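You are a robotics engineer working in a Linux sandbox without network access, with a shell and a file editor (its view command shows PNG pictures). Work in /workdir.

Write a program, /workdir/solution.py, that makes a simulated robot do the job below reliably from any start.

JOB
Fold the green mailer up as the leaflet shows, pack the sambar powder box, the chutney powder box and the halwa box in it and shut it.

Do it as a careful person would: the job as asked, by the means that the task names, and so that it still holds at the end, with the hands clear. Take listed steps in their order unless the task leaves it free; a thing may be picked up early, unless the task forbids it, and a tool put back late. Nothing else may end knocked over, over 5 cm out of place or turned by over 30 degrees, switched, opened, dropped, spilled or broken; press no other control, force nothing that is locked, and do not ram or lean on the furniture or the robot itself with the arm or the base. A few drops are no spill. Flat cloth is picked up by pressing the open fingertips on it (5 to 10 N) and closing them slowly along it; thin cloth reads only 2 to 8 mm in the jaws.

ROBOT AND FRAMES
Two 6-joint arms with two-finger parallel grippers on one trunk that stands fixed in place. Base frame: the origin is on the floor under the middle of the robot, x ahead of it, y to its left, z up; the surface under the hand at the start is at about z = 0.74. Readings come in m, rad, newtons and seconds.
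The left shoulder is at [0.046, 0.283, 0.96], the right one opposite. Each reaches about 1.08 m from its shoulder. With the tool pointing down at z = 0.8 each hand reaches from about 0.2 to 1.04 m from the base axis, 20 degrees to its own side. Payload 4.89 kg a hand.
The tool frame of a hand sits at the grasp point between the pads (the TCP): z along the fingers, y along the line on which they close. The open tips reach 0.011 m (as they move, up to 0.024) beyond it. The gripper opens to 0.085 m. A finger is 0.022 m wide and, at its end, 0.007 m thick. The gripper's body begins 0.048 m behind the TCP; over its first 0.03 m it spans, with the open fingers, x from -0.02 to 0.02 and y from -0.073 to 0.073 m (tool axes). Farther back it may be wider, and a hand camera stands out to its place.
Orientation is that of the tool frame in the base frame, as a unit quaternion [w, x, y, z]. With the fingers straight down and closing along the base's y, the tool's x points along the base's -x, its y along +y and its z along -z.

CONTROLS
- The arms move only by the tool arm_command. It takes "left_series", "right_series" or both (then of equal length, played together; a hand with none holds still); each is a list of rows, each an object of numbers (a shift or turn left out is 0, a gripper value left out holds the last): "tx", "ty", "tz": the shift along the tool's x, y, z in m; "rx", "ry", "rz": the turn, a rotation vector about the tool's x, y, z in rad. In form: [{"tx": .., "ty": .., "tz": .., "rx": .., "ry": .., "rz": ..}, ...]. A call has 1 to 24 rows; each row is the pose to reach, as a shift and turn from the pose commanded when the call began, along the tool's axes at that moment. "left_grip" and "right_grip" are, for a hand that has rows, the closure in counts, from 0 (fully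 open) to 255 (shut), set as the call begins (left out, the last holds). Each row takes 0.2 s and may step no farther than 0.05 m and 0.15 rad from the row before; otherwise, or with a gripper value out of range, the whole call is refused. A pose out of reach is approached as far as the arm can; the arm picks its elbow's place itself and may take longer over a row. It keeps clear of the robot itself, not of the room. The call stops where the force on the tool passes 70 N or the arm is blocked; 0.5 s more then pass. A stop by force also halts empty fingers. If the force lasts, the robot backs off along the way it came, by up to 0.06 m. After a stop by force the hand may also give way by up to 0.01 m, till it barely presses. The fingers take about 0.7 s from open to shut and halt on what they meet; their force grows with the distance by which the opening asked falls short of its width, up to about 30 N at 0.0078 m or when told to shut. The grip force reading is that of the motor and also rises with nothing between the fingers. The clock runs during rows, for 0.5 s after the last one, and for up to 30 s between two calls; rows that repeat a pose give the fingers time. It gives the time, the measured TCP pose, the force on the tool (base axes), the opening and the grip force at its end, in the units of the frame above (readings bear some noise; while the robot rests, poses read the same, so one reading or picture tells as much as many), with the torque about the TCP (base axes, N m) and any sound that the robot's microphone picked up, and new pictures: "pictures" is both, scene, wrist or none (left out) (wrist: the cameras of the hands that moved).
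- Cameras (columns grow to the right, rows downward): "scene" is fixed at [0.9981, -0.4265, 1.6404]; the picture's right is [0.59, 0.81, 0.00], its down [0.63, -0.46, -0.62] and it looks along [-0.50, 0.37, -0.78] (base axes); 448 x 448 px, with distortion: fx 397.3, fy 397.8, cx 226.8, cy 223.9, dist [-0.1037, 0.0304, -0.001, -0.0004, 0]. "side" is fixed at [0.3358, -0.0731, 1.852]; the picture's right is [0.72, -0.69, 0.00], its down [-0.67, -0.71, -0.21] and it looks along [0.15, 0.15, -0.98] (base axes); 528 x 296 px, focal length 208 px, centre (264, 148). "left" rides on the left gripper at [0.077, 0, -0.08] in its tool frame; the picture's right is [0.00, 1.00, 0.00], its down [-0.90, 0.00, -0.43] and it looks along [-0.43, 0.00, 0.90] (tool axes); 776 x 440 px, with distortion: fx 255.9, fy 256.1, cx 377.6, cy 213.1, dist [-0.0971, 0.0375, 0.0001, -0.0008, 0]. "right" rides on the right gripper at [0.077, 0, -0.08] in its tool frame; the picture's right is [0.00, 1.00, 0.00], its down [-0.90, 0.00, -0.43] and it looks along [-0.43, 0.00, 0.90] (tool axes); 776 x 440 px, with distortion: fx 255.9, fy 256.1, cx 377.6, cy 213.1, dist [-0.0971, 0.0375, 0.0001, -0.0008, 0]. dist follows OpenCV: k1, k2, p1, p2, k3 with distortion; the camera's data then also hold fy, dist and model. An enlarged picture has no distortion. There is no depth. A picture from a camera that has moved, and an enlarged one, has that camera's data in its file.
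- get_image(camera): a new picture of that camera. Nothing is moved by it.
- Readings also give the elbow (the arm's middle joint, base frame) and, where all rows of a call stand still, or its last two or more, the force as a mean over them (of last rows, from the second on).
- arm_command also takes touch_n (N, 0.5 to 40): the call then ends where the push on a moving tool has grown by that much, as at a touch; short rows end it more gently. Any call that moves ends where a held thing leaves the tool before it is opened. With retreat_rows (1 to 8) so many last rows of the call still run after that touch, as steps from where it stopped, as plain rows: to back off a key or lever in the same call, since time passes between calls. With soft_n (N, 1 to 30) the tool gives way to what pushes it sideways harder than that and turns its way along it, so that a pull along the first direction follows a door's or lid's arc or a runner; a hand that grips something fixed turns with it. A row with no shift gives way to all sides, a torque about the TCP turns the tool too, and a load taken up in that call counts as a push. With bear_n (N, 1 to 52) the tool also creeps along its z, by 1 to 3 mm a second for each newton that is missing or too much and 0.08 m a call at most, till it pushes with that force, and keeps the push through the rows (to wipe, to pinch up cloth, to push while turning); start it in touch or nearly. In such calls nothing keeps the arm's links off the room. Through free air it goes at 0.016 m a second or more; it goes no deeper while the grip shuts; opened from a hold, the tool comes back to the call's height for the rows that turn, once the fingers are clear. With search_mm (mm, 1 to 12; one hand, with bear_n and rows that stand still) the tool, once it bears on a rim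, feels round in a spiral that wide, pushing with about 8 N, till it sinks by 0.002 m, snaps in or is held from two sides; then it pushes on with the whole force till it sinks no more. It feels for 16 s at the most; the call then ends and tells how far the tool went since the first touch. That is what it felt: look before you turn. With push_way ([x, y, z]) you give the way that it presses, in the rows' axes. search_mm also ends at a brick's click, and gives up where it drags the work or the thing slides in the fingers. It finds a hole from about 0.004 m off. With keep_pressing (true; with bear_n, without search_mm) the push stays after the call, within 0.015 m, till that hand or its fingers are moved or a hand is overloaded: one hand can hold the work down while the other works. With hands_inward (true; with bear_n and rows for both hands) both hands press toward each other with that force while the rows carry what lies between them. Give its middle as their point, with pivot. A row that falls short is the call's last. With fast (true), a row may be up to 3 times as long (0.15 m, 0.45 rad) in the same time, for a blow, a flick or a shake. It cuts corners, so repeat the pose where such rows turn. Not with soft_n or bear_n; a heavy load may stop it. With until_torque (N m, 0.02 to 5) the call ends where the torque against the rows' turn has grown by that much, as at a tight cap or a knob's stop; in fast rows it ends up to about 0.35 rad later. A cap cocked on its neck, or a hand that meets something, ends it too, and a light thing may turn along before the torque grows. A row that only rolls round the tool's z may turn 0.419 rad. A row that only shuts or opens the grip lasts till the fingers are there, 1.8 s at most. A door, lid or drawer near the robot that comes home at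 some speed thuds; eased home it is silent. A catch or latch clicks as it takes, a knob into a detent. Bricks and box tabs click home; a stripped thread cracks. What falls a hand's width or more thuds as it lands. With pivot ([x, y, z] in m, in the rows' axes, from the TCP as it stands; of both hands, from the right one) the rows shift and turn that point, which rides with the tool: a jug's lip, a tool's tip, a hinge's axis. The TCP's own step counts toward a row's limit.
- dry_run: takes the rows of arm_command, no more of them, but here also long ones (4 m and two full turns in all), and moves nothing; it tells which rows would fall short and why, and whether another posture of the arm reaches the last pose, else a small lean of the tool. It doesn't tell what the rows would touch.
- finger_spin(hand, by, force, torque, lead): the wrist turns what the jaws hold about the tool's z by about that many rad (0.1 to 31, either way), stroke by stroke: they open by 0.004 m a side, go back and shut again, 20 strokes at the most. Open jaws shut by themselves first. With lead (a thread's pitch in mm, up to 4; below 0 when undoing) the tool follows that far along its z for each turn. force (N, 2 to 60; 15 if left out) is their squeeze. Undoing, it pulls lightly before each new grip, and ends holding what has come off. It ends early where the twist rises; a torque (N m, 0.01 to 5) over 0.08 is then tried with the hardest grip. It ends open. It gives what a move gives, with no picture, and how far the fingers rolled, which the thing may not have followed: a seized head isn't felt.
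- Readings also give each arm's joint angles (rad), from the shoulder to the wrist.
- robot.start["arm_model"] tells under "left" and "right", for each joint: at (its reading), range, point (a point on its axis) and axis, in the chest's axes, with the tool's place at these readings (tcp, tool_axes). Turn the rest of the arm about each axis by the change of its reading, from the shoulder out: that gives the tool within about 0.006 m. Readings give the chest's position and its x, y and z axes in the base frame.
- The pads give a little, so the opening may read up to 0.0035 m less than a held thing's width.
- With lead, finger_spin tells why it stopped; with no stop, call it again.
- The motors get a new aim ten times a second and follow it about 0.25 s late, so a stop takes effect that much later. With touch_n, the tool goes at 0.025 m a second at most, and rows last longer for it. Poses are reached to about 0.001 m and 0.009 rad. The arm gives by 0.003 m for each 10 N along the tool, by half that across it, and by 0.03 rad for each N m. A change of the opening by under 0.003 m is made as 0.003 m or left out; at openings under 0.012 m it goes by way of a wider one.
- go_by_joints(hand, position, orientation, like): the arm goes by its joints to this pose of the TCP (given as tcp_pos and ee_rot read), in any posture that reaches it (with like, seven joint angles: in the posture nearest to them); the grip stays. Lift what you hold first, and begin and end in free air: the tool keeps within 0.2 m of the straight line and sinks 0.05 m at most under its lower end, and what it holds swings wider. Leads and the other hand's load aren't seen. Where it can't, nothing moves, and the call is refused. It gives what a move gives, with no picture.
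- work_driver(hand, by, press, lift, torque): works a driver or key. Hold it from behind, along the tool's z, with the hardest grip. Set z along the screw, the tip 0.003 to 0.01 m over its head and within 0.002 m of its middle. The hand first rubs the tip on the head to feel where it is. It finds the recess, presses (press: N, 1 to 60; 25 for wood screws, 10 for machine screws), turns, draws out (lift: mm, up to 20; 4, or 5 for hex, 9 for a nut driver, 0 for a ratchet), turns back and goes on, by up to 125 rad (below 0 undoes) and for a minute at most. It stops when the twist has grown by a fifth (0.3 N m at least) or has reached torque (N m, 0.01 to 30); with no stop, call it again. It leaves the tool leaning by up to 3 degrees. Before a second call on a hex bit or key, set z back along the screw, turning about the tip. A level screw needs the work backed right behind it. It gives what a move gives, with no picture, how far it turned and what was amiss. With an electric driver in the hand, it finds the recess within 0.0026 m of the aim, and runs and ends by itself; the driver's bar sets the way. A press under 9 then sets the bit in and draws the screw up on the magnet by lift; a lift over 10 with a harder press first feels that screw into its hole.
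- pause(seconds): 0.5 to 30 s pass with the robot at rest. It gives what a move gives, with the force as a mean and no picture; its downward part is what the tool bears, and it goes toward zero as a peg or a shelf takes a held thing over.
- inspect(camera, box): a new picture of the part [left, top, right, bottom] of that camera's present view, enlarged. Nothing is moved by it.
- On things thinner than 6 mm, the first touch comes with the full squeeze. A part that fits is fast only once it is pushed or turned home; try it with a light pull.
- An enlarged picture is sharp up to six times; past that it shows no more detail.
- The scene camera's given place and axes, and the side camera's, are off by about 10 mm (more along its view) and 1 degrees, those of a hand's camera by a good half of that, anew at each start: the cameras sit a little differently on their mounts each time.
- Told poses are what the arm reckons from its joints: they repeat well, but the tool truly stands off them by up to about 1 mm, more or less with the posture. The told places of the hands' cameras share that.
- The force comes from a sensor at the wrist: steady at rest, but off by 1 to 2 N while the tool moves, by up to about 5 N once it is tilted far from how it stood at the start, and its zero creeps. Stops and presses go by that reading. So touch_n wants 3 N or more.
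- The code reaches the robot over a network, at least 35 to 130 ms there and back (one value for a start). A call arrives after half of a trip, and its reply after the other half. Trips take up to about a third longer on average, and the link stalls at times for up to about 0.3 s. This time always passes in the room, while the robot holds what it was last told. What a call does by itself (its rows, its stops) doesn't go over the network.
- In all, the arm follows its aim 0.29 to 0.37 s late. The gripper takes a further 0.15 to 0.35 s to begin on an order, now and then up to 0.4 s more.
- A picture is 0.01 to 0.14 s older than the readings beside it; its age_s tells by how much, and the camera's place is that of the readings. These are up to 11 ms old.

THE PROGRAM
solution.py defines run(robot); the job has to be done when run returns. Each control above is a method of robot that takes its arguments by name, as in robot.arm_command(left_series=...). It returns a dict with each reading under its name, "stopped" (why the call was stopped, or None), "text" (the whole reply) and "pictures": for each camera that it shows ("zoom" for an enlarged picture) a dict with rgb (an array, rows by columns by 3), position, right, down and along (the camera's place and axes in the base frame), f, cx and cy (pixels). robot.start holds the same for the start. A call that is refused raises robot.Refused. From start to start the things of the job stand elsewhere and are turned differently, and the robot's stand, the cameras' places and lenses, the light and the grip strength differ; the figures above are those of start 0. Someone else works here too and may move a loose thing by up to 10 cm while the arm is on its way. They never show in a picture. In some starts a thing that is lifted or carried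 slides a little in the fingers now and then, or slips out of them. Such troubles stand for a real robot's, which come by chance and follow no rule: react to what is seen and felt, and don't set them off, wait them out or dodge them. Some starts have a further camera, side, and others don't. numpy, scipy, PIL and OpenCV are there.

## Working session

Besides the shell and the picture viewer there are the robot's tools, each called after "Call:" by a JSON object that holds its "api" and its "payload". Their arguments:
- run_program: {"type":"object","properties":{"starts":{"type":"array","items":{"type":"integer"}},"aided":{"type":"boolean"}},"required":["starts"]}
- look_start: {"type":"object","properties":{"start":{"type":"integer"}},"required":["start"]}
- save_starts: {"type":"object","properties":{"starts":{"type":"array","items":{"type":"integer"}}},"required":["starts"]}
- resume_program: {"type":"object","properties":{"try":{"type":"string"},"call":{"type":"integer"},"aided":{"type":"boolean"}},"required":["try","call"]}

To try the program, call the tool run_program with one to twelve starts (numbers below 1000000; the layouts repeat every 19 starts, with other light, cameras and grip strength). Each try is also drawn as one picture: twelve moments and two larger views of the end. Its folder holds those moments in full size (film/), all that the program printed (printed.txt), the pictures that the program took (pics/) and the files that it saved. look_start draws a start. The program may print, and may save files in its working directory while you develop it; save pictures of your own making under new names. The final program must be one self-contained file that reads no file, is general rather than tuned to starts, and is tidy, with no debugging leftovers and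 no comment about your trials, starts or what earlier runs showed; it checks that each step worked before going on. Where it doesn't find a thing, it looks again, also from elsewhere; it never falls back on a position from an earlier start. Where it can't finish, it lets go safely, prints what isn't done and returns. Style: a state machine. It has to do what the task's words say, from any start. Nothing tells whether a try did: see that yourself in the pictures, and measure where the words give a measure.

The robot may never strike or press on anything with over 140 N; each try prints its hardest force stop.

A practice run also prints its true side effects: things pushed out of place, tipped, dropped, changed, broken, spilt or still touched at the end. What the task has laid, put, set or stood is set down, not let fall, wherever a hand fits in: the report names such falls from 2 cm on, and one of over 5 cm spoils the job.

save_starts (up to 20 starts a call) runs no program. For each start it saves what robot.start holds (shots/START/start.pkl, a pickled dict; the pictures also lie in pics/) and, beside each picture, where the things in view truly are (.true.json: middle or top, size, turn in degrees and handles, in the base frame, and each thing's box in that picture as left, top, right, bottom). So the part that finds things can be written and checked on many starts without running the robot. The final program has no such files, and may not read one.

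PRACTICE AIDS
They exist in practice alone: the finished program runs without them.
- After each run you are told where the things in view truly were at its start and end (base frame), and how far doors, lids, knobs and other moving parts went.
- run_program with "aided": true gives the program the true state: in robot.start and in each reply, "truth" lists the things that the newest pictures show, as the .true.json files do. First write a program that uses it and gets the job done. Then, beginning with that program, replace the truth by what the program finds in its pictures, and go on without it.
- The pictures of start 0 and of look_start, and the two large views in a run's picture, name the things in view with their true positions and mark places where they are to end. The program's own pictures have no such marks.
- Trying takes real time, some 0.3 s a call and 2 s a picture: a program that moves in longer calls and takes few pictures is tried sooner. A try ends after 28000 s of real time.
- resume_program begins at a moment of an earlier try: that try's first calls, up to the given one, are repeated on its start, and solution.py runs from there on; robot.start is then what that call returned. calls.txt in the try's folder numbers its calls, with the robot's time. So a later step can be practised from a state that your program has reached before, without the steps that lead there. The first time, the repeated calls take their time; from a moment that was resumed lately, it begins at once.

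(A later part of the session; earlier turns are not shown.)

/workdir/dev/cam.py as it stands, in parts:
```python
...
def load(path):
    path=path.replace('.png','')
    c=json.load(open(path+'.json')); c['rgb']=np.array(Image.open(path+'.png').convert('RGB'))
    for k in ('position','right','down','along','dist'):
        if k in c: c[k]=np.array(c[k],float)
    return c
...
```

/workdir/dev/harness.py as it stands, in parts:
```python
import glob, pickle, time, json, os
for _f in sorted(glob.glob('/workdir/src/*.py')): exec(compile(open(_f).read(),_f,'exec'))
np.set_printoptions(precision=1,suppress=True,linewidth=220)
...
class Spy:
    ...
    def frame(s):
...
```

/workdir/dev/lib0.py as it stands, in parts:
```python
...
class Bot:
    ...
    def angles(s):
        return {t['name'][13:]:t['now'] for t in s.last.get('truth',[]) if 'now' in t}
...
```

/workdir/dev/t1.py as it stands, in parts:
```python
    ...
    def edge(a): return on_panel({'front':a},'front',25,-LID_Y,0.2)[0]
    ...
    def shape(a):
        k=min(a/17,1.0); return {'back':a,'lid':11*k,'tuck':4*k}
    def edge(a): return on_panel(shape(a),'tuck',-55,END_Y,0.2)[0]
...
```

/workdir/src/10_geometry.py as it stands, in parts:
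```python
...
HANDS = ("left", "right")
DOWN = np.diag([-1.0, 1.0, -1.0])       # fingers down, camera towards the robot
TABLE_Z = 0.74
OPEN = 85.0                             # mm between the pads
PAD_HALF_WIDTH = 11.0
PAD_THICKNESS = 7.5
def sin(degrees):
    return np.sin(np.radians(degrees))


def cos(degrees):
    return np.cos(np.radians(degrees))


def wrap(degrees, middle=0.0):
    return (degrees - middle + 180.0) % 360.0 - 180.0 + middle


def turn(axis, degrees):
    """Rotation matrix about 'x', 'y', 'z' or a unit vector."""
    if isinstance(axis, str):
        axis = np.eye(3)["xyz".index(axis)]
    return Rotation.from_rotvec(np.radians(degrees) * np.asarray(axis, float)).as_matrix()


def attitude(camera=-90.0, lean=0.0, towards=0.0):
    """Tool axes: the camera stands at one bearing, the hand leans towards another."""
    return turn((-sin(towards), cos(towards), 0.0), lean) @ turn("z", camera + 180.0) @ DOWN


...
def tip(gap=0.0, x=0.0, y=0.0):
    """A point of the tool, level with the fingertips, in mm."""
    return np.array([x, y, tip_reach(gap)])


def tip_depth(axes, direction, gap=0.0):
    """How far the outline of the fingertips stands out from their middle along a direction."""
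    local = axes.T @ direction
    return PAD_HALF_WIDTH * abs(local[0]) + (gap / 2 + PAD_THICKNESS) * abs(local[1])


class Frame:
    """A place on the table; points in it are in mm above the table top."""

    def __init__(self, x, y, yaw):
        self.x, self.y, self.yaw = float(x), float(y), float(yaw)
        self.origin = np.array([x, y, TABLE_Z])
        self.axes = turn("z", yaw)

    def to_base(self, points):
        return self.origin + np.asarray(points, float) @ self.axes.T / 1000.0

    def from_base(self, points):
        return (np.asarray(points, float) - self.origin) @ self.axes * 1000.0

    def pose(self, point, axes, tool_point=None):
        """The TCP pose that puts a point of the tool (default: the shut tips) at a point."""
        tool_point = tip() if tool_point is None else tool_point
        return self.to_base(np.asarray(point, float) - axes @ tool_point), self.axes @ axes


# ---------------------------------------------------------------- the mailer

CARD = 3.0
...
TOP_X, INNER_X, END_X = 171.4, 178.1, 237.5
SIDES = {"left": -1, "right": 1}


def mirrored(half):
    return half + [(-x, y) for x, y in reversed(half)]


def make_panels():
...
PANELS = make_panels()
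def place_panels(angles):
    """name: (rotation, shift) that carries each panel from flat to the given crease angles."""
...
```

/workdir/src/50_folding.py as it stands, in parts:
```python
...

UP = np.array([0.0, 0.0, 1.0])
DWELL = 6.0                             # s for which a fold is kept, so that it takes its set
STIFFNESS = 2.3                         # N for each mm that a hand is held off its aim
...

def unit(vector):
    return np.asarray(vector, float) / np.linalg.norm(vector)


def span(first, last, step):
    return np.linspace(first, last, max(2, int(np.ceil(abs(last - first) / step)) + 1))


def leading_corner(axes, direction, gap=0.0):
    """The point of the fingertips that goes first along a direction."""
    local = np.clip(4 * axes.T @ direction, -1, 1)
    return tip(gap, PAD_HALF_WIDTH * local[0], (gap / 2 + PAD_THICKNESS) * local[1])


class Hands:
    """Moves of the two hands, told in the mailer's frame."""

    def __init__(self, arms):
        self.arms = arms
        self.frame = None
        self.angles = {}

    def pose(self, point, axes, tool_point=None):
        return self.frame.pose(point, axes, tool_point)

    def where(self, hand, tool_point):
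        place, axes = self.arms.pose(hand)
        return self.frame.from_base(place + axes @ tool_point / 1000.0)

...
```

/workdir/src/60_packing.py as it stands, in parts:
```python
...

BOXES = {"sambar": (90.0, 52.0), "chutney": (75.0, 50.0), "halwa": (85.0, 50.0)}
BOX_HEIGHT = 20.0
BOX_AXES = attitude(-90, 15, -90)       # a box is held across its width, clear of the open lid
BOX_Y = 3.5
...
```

View /tmp/a.png

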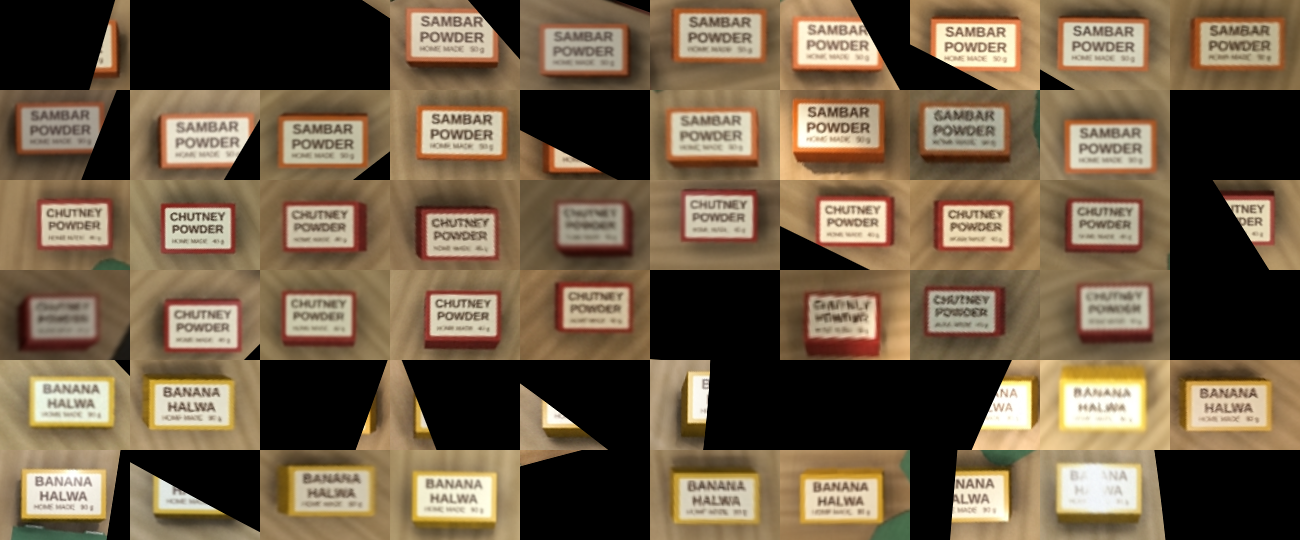

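```bash
cd /workdir && python - <<'E'
s=open('src/10_geometry.py').read()
old=s[s.index('def turn('):s.index('def attitude(')]
new='''def unit(vector):
    vector = np.asarray(vector, float)
    return vector / np.linalg.norm(vector, axis=-1, keepdims=True)


def span(first, last, step):
    return np.linspace(first, last, max(2, int(np.ceil(abs(last - first) / step)) + 1))


def turn(axis, degrees):
    """Rotation matrix about 'x', 'y', 'z' or a unit vector."""
    if isinstance(axis, str):
        axis = np.eye(3)["xyz".index(axis)]
    return cv2.Rodrigues(np.radians(degrees) * np.asarray(axis, float))[0]


'''
s=s.replace(old,new)
old=s[s.index('def tip_depth('):s.index('class Frame')]
new='''def leading_corner(axes, direction, gap=0.0):
    """The point of the fingertips that goes first along a direction."""
    local = np.clip(4 * axes.T @ direction, -1, 1)
    return tip(gap, PAD_HALF_WIDTH * local[0], (gap / 2 + PAD_THICKNESS) * local[1])


'''
s=s.replace(old,new)
s=s.replace('''TABLE_Z = 0.74''','''UP = np.array([0.0, 0.0, 1.0])
TABLE_Z = 0.74''')
s=s.replace('''    def pose(self, point, axes''','''    def moved(self, x, y, yaw=0.0):
        """This frame shifted along its own axes and turned."""
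        return Frame(*self.to_base((x, y, 0.0))[:2], self.yaw + yaw)

    def pose(self, point, axes''')
s=s.replace('''SIDES = {"left": -1, "right": 1}
''','''SIDES = {"left": -1, "right": 1}
MIDDLE = np.array([0.0, 50.0, 0.0])     # middle of the flat blank
BLANK_RADIUS = 260.0

BOXES = {"sambar": (90.0, 52.0), "chutney": (75.0, 50.0), "halwa": (85.0, 50.0)}
BOX_HEIGHT = 20.0
''').replace("-- the mailer\n","-- the mailer and the boxes\n")
open('src/10_geometry.py','w').write(s)
s=open('src/50_folding.py').read()
a=s.index('def unit('); b=s.index('class Hands')
s=s[:a]+s[b:]
s=s.replace("UP = np.array([0.0, 0.0, 1.0])\n","")
open('src/50_folding.py','w').write(s)
s=open('src/60_packing.py').read()
s=s.replace('''BOXES = {"sambar": (90.0, 52.0), "chutney": (75.0, 50.0), "halwa": (85.0, 50.0)}
BOX_HEIGHT = 20.0
''','')
open('src/60_packing.py','w').write(s)
E
cat > src/30_seeing.py <<'E'
# ---------------------------------------------------------------- pictures

GREEN = 0.12                            # least greenness of the mailer's card
MOUNT_SPREAD = np.array([6.0, 6.0, 6.0, 0.7, 0.7, 0.7])     # mm and degrees


def greenness(rgb):
    return (rgb[..., 1] - np.maximum(rgb[..., 0], rgb[..., 2])) / (rgb[..., 1] + 10.0)


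def chroma(rgb):
    """(redness, yellowness), which do not change with the brightness."""
    level = np.log(rgb + 10.0)
    return level[..., :2] - level[..., 1:]


def is_robot(rgb):
    """The colours of the grippers and arms: dark grey or light blue."""
    warmth = chroma(rgb).sum(-1)
    return (greenness(rgb) < GREEN) & ((warmth < -0.25) | (warmth < 0.22) & (rgb.max(-1) < 75))


def grid(*axes):
    return np.stack(np.meshgrid(*axes, indexing="ij"), -1)


class View:
    """A picture and its camera; the mount is the camera's offset from its told place."""

    def __init__(self, picture, mount):
        self.rgb = cv2.GaussianBlur(np.asarray(picture["rgb"], np.float32), (0, 0), 0.6)
        self.place = np.array(picture["position"], float)
        self.axes = np.column_stack([picture["right"], picture["down"], picture["along"]])
        self.focal = np.array([picture["f"], picture.get("fy", picture["f"])])
        self.centre = np.array([picture["cx"], picture["cy"]]) - 0.5
        self.lens = picture.get("dist", np.zeros(5))
        self.mount = mount

    def camera(self):
        return (self.place + self.axes @ self.mount[:3] / 1000.0,
                self.axes @ cv2.Rodrigues(np.radians(self.mount[3:]))[0])

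    def project(self, points):
        place, axes = self.camera()
        seen = (points - place) @ axes
        x, y = np.moveaxis(np.clip(seen[..., :2] / np.maximum(seen[..., 2:], 1e-6), -2.2, 2.2), -1, 0)
        k1, k2, p1, p2, k3 = self.lens
        r2 = np.minimum(x * x + y * y, 4.8)
        gain = 1 + r2 * (k1 + r2 * (k2 + r2 * k3))
        bent = np.stack([x * gain + 2 * p1 * x * y + p2 * (r2 + 2 * x * x),
                         y * gain + 2 * p2 * x * y + p1 * (r2 + 2 * y * y)], -1)
        return bent * self.focal + self.centre

    def sample(self, pixels):
        """The colours at these pixels; black outside the picture."""
        colours = [map_coordinates(self.rgb[..., k], [pixels[..., 1], pixels[..., 0]], order=1) for k in range(3)]
        return np.stack(colours, -1)

    def colours(self, points):
        return self.sample(self.project(points))

    @cached_property
    def rays(self):
        """A coarse bundle of rays, and for each how much it speaks for card."""
        place, axes = self.camera()
        rays = unit(grid(span(-1.7, 1.7, 0.024), span(-0.95, 0.95, 0.024), [1.0]).reshape(-1, 3)) @ axes.T
        rgb = self.colours(place + rays)
        useful = ~is_robot(rgb) & (rays[:, 2] < 0.1)
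        return rays[useful], np.where(greenness(rgb[useful]) > GREEN, 1.0, -1.0)


# ---------------------------------------------------------------- finding the mailer

CHART_SIZE, CHART_ORIGIN = np.array([500, 440]), np.array([250.0, 135.0])


def make_charts():
    """For each panel, a mask of it in the flat blank, at 1 mm a pixel."""
    charts = np.zeros((len(PANELS), *CHART_SIZE[::-1]), np.uint8)
    for chart, (_, _, _, outline) in zip(charts, PANELS.values()):
        cv2.fillPoly(chart, [np.round(outline + CHART_ORIGIN).astype(np.int32)], 1)
    return charts.astype(bool)


def make_rim():
    """Points along the panels' outlines: panel, place, outward direction, and whether it is a cut edge."""
    rim = []
    for index, (name, (_, _, _, outline)) in enumerate(PANELS.items()):
        creases = [(point, axis) for key, (parent, point, axis, _) in PANELS.items() if parent and name in (key, parent)]
        corners = np.array(outline, float)
        sense = np.sign(cv2.contourArea(corners.astype(np.float32), True))
        for start, end in zip(corners, np.roll(corners, -1, 0)):
            count = max(1, round(np.linalg.norm(end - start) / 6.0))
            outward = sense * unit(end - start)[::-1] * (1, -1)
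            for share in (np.arange(count) + 0.5) / count:
                spot = start + (end - start) * share
                cut = all(abs((spot - point) @ np.abs(axis[::-1])) > 0.5 for point, axis in creases)
                rim.append((index, (*spot, CARD / 2), (*outward, 0.0), cut))
    return [np.array(column) for column in zip(*rim)]


CHARTS = make_charts()
RIM_PANEL, RIM_PLACE, RIM_OUTWARD, RIM_CUT = make_rim()


class Shape:
    """The mailer at a place on the table, with given crease angles."""

    def __init__(self, frame, angles):
        self.frame, self.angles = frame, angles
        placed = place_panels(angles).values()
        self.turns = np.array([frame.axes @ axes for axes, _ in placed])
        self.shifts = frame.to_base([shift for _, shift in placed])

    def directions(self, panels, vectors):
        return np.einsum("nij,nj->ni", self.turns[panels], vectors)

    def points(self, panels, spots):
        return self.shifts[panels] + self.directions(panels, spots) / 1000.0

    def first_hit(self, eye, rays):
        """How far (mm) each ray goes till it meets card."""
        nearest = np.full(len(rays), np.inf)
        for chart, axes, shift in zip(CHARTS, self.turns, self.shifts):
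            start, way = (eye - shift) @ axes * 1000.0, rays @ axes
            far = (CARD / 2 - start[2]) / (way[:, 2] + 1e-9)
            spot = np.clip(start[:2] + far[:, None] * way[:, :2] + CHART_ORIGIN + 0.5, 0, CHART_SIZE - 1).astype(int)
            hit = (far > 0) & chart[spot[:, 1], spot[:, 0]]
            nearest[hit] = np.minimum(nearest[hit], far[hit])
        return nearest

    def votes(self, views):
        """For the rays that meet this shape: 1 where the picture is green, else -1."""
        return np.concatenate([view.rays[1][np.isfinite(self.first_hit(view.camera()[0], view.rays[0]))]
                               for view in views])

    def edges(self, view, reach):
        """The rim points that a view should show, each with the edge found within reach (pixels) of it."""
        eye = view.camera()[0]
        facing = self.turns[RIM_PANEL, :, 2]
        tilt = np.sum(unit(eye - self.points(RIM_PANEL, RIM_PLACE)) * facing, -1)
        spots = RIM_PLACE + np.sign(tilt)[:, None] * UP * CARD / 2
        points, outward = self.points(RIM_PANEL, spots), self.directions(RIM_PANEL, RIM_OUTWARD)
        rays, far = unit(points - eye), np.linalg.norm(points - eye, axis=-1) * 1000.0
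        aside = unit(np.cross(rays, np.cross(outward, facing)))
        aside *= np.sign(np.sum(aside * outward, -1))[:, None]
        behind = self.first_hit(eye, unit(points + 0.005 * aside - eye))
        brown = RIM_CUT & (np.sum(rays * outward, -1) < -0.45) & (behind > far + 15)
        shown = (np.abs(tilt) > 0.2) & (self.first_hit(eye, rays) > far - 3) & (np.isinf(behind) | brown)
        pixels = view.project(points[shown])
        along = view.project((points + 0.001 * np.cross(outward, facing))[shown]) - pixels
        normals = unit(along[:, ::-1] * (1, -1) + 1e-9)
        normals *= np.sign(np.sum(normals * (view.project((points + 0.001 * aside)[shown]) - pixels), -1))[:, None]
        offsets, found, hidden = find_edges(view, pixels, normals, reach)
        keep = np.flatnonzero(shown)[found]
        targets = (pixels + offsets[:, None] * normals)[found]
        return RIM_PANEL[keep], spots[keep], targets, normals[found], np.count_nonzero(found | ~hidden)


def find_edges(view, pixels, normals, reach):
    """Search along each normal for the place where green ends: offset, found, hidden."""
    steps = np.arange(-reach - 4.0, reach + 4.1, 0.5)
    rgb = view.sample(pixels[:, None] + steps[None, :, None] * normals[:, None])
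    green, tone, robot = greenness(rgb), rgb[..., 1] - rgb[..., 0], is_robot(rgb)

    def moved(values, by):
        return values[:, 8 + by:len(steps) - 8 + by]

    fall = moved(tone, -2) - moved(tone, 2)
    good = ((moved(green, -5) > GREEN) & (moved(green, -5) - moved(green, 3) > 0.1)
            & ~(moved(robot, 4) & moved(robot, 8)) & (fall > 3.0))
    good[:, 1:-1] &= (fall[:, 1:-1] >= fall[:, :-2]) & (fall[:, 1:-1] >= fall[:, 2:])
    good[:, [0, -1]] = False
    best = np.argmax(good * np.sqrt(np.abs(fall)) * np.exp(-(steps[8:-8] / reach) ** 2), -1).clip(1)
    before, peak, after = (fall[np.arange(len(fall)), best + k] for k in (-1, 0, 1))
    fine = (after - before) / np.maximum(2 * (2 * peak - before - after), 1e-6)
    return steps[8 + best] + 0.5 * fine, good.any(-1), robot.mean(-1) > 0.3


def fit_shape(views, shape, free=(), mounts=()):
    """Lay the shape's edges on those in the pictures; gives the shape and the share of edges that agree.

    The place is fitted, with the crease angles named in free and, in place, the given camera mounts.
    """
    count = 3 + len(free)

    def unpack(state):
        for mount, values in zip(mounts, state[count:].reshape(-1, 6)):
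            mount[:] = values
        bent = {name: shape.angles.get(name, 0.0) + by for name, by in zip(free, state[3:count])}
        return Shape(shape.frame.moved(*state[:3]), {**shape.angles, **bent})

    def misfit(state, matches):
        moved = unpack(state)
        return np.concatenate([np.sum((view.project(moved.points(panels, spots)) - targets) * normals, -1)
                               for view, (panels, spots, targets, normals, _) in zip(views, matches)])

    state = np.r_[np.zeros(count), np.ravel(mounts)]
    spread = np.r_[30.0, 30.0, 15.0, np.full(len(free), 4.0), np.tile(MOUNT_SPREAD, len(mounts))]
    for reach in (14, 10, 6, 4, 3):
        matches = [unpack(state).edges(view, reach) for view in views]
        for _ in range(4):
            off = misfit(state, matches)
            slopes = np.column_stack([(misfit(state + 0.01 * step, matches) - off) / 0.01 for step in np.eye(len(state))])
            weighted = slopes.T / (1 + (off / (0.25 * reach)) ** 2)
            state = state - np.linalg.solve(weighted @ slopes + np.diag(spread ** -2), weighted @ off + state * spread ** -2)
    agreeing = np.count_nonzero(np.abs(misfit(state, matches)) < 1.5)
    return unpack(state), agreeing / max(sum(match[-1] for match in matches), 30)


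def best_shape(views, shapes):
    return max(shapes, key=lambda shape: shape.votes(views).sum())


def search_blank(views):
    """The flat blank, wherever it lies on the table."""
    step, half = 6.0, 50
    cells = grid(np.arange(-100, 1250, step), np.arange(-800, 800, step), [0.0])[:, :, 0]
    votes = np.zeros(cells.shape[:2], np.float32)
    for view in views:
        rgb = view.colours(cells / 1000.0 + TABLE_Z * UP)
        votes += np.where(greenness(rgb) > GREEN, 1.0, -1.0) * ~is_robot(rgb)
    chart, around = CHARTS.any(0), grid(*[np.arange(-half, half + 1) * step] * 2, [0.0])[:, :, 0]
    found = []
    for yaw in np.arange(-180.0, 180.0, 4.0):
        spot = np.clip((around @ turn("z", yaw) + MIDDLE)[..., :2] + CHART_ORIGIN, 0, CHART_SIZE - 1).astype(int)
        match = cv2.matchTemplate(votes.clip(-1, 1), chart[spot[..., 1], spot[..., 0]].astype(np.float32), cv2.TM_CCORR)
        row, column = np.unravel_index(np.argmax(match), match.shape)
        found.append((match[row, column], *cells[row + half, column + half, :2] / 1000.0, yaw))
    return Shape(Frame(*max(found)[1:]).moved(*-MIDDLE[:2]), {})


# ---------------------------------------------------------------- finding the boxes

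BORDER = 4.0                            # mm of colour round a box's white label
BORDER_HUES = {"chutney": 5.0, "sambar": 42.0, "halwa": 80.0}       # degrees in the chroma plane


def border_contrasts(view, name, places, height):
    """For each place (x, y, yaw) of a box: the step in chroma from label to border, on its four sides."""
    length, width = BOXES[name]
    spots = np.array([[[(x * (width / 2 - inset), along * (length / 2 - 9)) if x else (along * (width / 2 - 9), y * (length / 2 - inset))
                        for along in np.linspace(-1, 1, 7)]
                       for x, y in ((1, 0), (-1, 0), (0, 1), (0, -1))]
                      for inset in (BORDER - 2.0, BORDER + 2.0)]) @ (1, 1j) / 1000.0
    spots = (places[:, :2] @ (1, 1j))[:, None, None, None] + np.exp(1j * np.radians(places[:, 2]))[:, None, None, None] * spots
    rgb = view.colours(np.stack([spots.real, spots.imag, np.full(spots.shape, TABLE_Z + height / 1000.0)], -1))
    hues = chroma(rgb)
    return np.mean((hues[:, 0] - hues[:, 1]) * ~is_robot(rgb).any(1)[..., None], -2)


def fit_box(view, name, near, height=BOX_HEIGHT, reach=12.0, swing=90.0):
    """The best place of a box close to a frame, and how clearly it shows (0: not at all)."""
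    hue = np.array([cos(BORDER_HUES[name]), sin(BORDER_HUES[name])])
    best = np.array([near.x, near.y, near.yaw])
    for reach, step, swing, notch in ((reach, 3.0, swing, 9.0), (3.0, 1.0, 6.0, 2.0), (0.8, 0.4, 1.5, 0.5)):
        shifts = span(-reach, reach, step) / 1000.0
        places = best + grid(shifts, shifts, span(-swing, swing, notch)).reshape(-1, 3)
        contrasts = border_contrasts(view, name, places, height)
        index = np.argmax(np.sqrt((contrasts @ hue).clip(0)).sum(-1))
        best, sides = places[index], contrasts[index]
    seen = np.degrees(np.arctan2(*sides.sum(0)[::-1]))
    its_colour = min(BORDER_HUES, key=lambda key: abs(BORDER_HUES[key] - seen)) == name
    return Frame(*best), max((sides @ hue).min(), 0.0) * its_colour


def pale_patches(view, count):
    """The middles of the label-sized patches that stand out most by being pale."""
    cells = grid(np.arange(0.15, 1.05, 0.004), np.arange(-0.8, 0.8, 0.004), [TABLE_Z + BOX_HEIGHT / 1000.0])[:, :, 0]
    rgb = view.colours(cells)
    warmth = chroma(rgb).sum(-1).clip(0.0, 1.2)
    label = cv2.blur((~is_robot(rgb) & (greenness(rgb) < GREEN)).astype(np.float32), (9, 9)) > 0.7
    contrast = (cv2.blur(warmth, (25, 25)) - cv2.blur(warmth, (9, 9))) * label
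    peaks = np.argwhere((contrast > 0.03) & (contrast == cv2.dilate(contrast, np.ones((13, 13)))))
    return [Frame(*cells[row, column, :2], 0.0) for row, column in sorted(peaks, key=lambda peak: -contrast[tuple(peak)])[:count]]
E
cat > src/00_head.py <<'E'
from functools import cached_property

import cv2
import numpy as np
from scipy.ndimage import map_coordinates
from scipy.spatial.transform import Rotation
E
cat > dev/off.py <<'E'
import glob,json,sys,time,os
for _f in sorted(glob.glob('/workdir/src/*.py')): exec(compile(open(_f).read(),_f,'exec'))
from PIL import Image
np.set_printoptions(precision=2,suppress=True,linewidth=220)
def pic(path):
    path=path.replace('.png',''); c=json.load(open(path+'.json')); c['rgb']=np.array(Image.open(path+'.png').convert('RGB')); return c
def truth(s):
    return {t['name'].split()[0] if 'box' in t['name'] else t['name']:t for f in glob.glob(f'/workdir/shots/{s}/pics/*.true.json') for t in json.load(open(f))['things']}
def overlay(view,shape,reach=3,scale=1):
    im=cv2.resize(view.rgb.astype(np.uint8),None,fx=scale,fy=scale,interpolation=cv2.INTER_CUBIC)
    for p in view.project(shape.points(RIM_PANEL,RIM_PLACE)): cv2.circle(im,tuple(((p+.5)*scale).astype(int).tolist()),0,(0,0,255),-1)
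    pa,sp,tg,no,n=shape.edges(view,reach)
    for p,t,nn in zip(view.project(shape.points(pa,sp)),tg,no):
        cv2.circle(im,tuple(((t+.5)*scale).astype(int).tolist()),1,(255,255,0) if abs((p-t)@nn)<1.5 else (255,0,0),-1)
    return im
E
cat > /tmp/v1.py <<'E'
exec(open('/workdir/dev/off.py').read())
ims=[]
for s in range(19):
    T=truth(s); t0=time.time(); M={h:np.zeros(6) for h in HANDS}
    V=[View(pic(f'shots/{s}/pics/000_{h}'),M[h]) for h in HANDS]
    sh=search_blank(V); m=T['green mailer']; t1=time.time()
    f,q=fit_shape(V,sh,mounts=list(M.values())); t2=time.time()
    o=f"{s} coarse {(sh.frame.origin[:2]-m['centre'][:2])*1000} {wrap(sh.frame.yaw-m['yaw']):.0f} fine {(f.frame.origin[:2]-m['centre'][:2])*1000} {wrap(f.frame.yaw-m['yaw']):.1f} q{q:.2f} "
    P=[(v,p) for v in V for p in pale_patches(v,6)]
    for n in BOXES:
        r=sorted([fit_box(v,n,p) for v,p in P],key=lambda r:-r[1]); b,c=r[0]
        wrong=max([c2 for b2,c2 in r if np.linalg.norm(b2.origin[:2]-T[n]['centre'][:2])>0.03]+[0])
        o+=f"| {n[0]} {np.linalg.norm(b.origin[:2]-T[n]['centre'][:2])*1000:.0f} {wrap(2*(b.yaw-90-T[n]['yaw']))/2:.0f} c{c:.2f} w{wrong:.2f} "
    print(o,f'{t1-t0:.1f} {t2-t1:.1f} {time.time()-t2:.1f}',flush=True)
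    if s in(3,13): ims.append(np.hstack([overlay(v,f) for v in V]))
Image.fromarray(np.vstack(ims)).save('/tmp/a.png')
E
python /tmp/v1.py
```

```text
0 coarse [-1.1  -2.98] 1 fine [1.23 3.3 ] 0.2 q0.99 | s 1027 50 c0.01 w0.01 | c 4 -0 c0.44 w0.00 | h 5 0 c0.36 w0.02  0.2 0.1 0.9
1 coarse [ 0.03 -0.26] 1 fine [ 1.91 -0.29] 0.1 q0.95 | s 684 6 c0.00 w0.00 | c 2 0 c0.79 w0.00 | h 2 -0 c0.47 w0.03  0.1 0.1 0.8
2 coarse [ 3. -1.] 2 fine [ 4.38 -0.02] 0.4 q0.99 | s 646 -90 c0.01 w0.01 | c 2 0 c0.40 w0.02 | h 414 -74 c0.02 w0.02  0.1 0.1 0.8
3 coarse [0.78 5.06] -1 fine [-1.55 -1.61] -0.1 q0.99 | s 3 0 c0.35 w0.00 | c 4 -0 c0.41 w0.00 | h 482 -30 c0.02 w0.02  0.1 0.1 0.8
4 coarse [3.27 0.97] 0 fine [ 2.95 -0.96] 0.0 q0.99 | s 5 0 c0.25 w0.01 | c 5 0 c0.18 w0.02 | h 504 -54 c0.02 w0.02  0.1 0.1 0.8
5 coarse [-8.97 -1.26] 0 fine [-6.55  3.4 ] -0.3 q0.97 | s 7 0 c0.49 w0.00 | c 7 -0 c0.45 w0.00 | h 393 -58 c0.02 w0.02  0.1 0.1 0.8
6 coarse [ 0.04 -9.49] 1 fine [ 0.11 -1.11] -1.0 q0.99 | s 3 -2 c0.16 w0.00 | c 5 -0 c0.57 w0.00 | h 425 -65 c0.00 w0.00  0.1 0.1 0.8
7 coarse [ 2.45 -4.55] 0 fine [5.94 1.33] -0.3 q0.96 | s 6 -1 c0.37 w0.00 | c 5 0 c0.47 w0.00 | h 1075 57 c0.01 w0.01  0.1 0.1 0.8
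8 coarse [-2.16  5.46] 0 fine [-0.68 -1.29] -0.2 q0.94 | s 3 -1 c0.37 w0.00 | c 3 -0 c0.46 w0.00 | h 3 0 c0.26 w0.00  0.1 0.1 0.8
9 coarse [-1.24  3.68] -1 fine [1.76 3.93] -0.5 q0.97 | s 4 0 c0.43 w0.01 | c 249 46 c0.00 w0.00 | h 10 0 c0.20 w0.00  0.1 0.1 0.8
10 coarse [6.03 2.26] 0 fine [ 7.48 -0.72] 0.3 q0.98 | s 10 8 c0.07 w0.01 | c 6 -0 c0.16 w0.01 | h 7 -0 c0.25 w0.02  0.1 0.1 0.8
11 coarse [-0.3  4. ] -1 fine [-7.17  2.78] -0.2 q0.99 | s 8 8 c0.08 w0.00 | c 10 -0 c0.47 w0.00 | h 740 -46 c0.01 w0.01  0.1 0.1 0.8
12 coarse [ 8.94 -2.92] 0 fine [-0.16  1.36] 0.2 q0.97 | s 1 0 c0.48 w0.00 | c 1 0 c0.39 w0.00 | h 3 0 c0.32 w0.02  0.1 0.1 0.8
13 coarse [4.5 2.6] -1 fine [0.67 2.62] -0.8 q1.00 | s 3 -1 c0.56 w0.01 | c 5 -0 c0.56 w0.00 | h 6 -0 c0.26 w0.01  0.1 0.1 0.8
14 coarse [ 0.27 11.77] -1 fine [7.97 5.03] -0.1 q0.99 | s 588 62 c0.02 w0.02 | c 8 -0 c0.38 w0.00 | h 455 60 c0.03 w0.03  0.1 0.1 0.8
15 coarse [2.45 1.55] -1 fine [ 4.99 -1.58] 0.4 q0.99 | s 5 0 c0.42 w0.01 | c 221 78 c0.00 w0.00 | h 3 0 c0.38 w0.00  0.1 0.1 0.9
16 coarse [-1.3 -6. ] 1 fine [ 1.68 -1.22] -0.3 q0.97 | s 22 1 c0.03 w0.00 | c 3 -0 c0.27 w0.01 | h 268 64 c0.02 w0.02  0.1 0.1 0.8
17 coarse [-3.55  6.96] 1 fine [0.41 2.15] 0.5 q0.98 | s 1 0 c0.35 w0.00 | c 2 0 c0.41 w0.00 | h 477 -37 c0.03 w0.03  0.1 0.1 0.8
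18 coarse [ 2.97 -4.74] 1 fine [ 2.33 -7.2 ] -0.0 q0.97 | s 11 0 c0.50 w0.00 | c 9 0 c0.21 w0.01 | h 7 1 c0.06 w0.01  0.1 0.1 0.9
```

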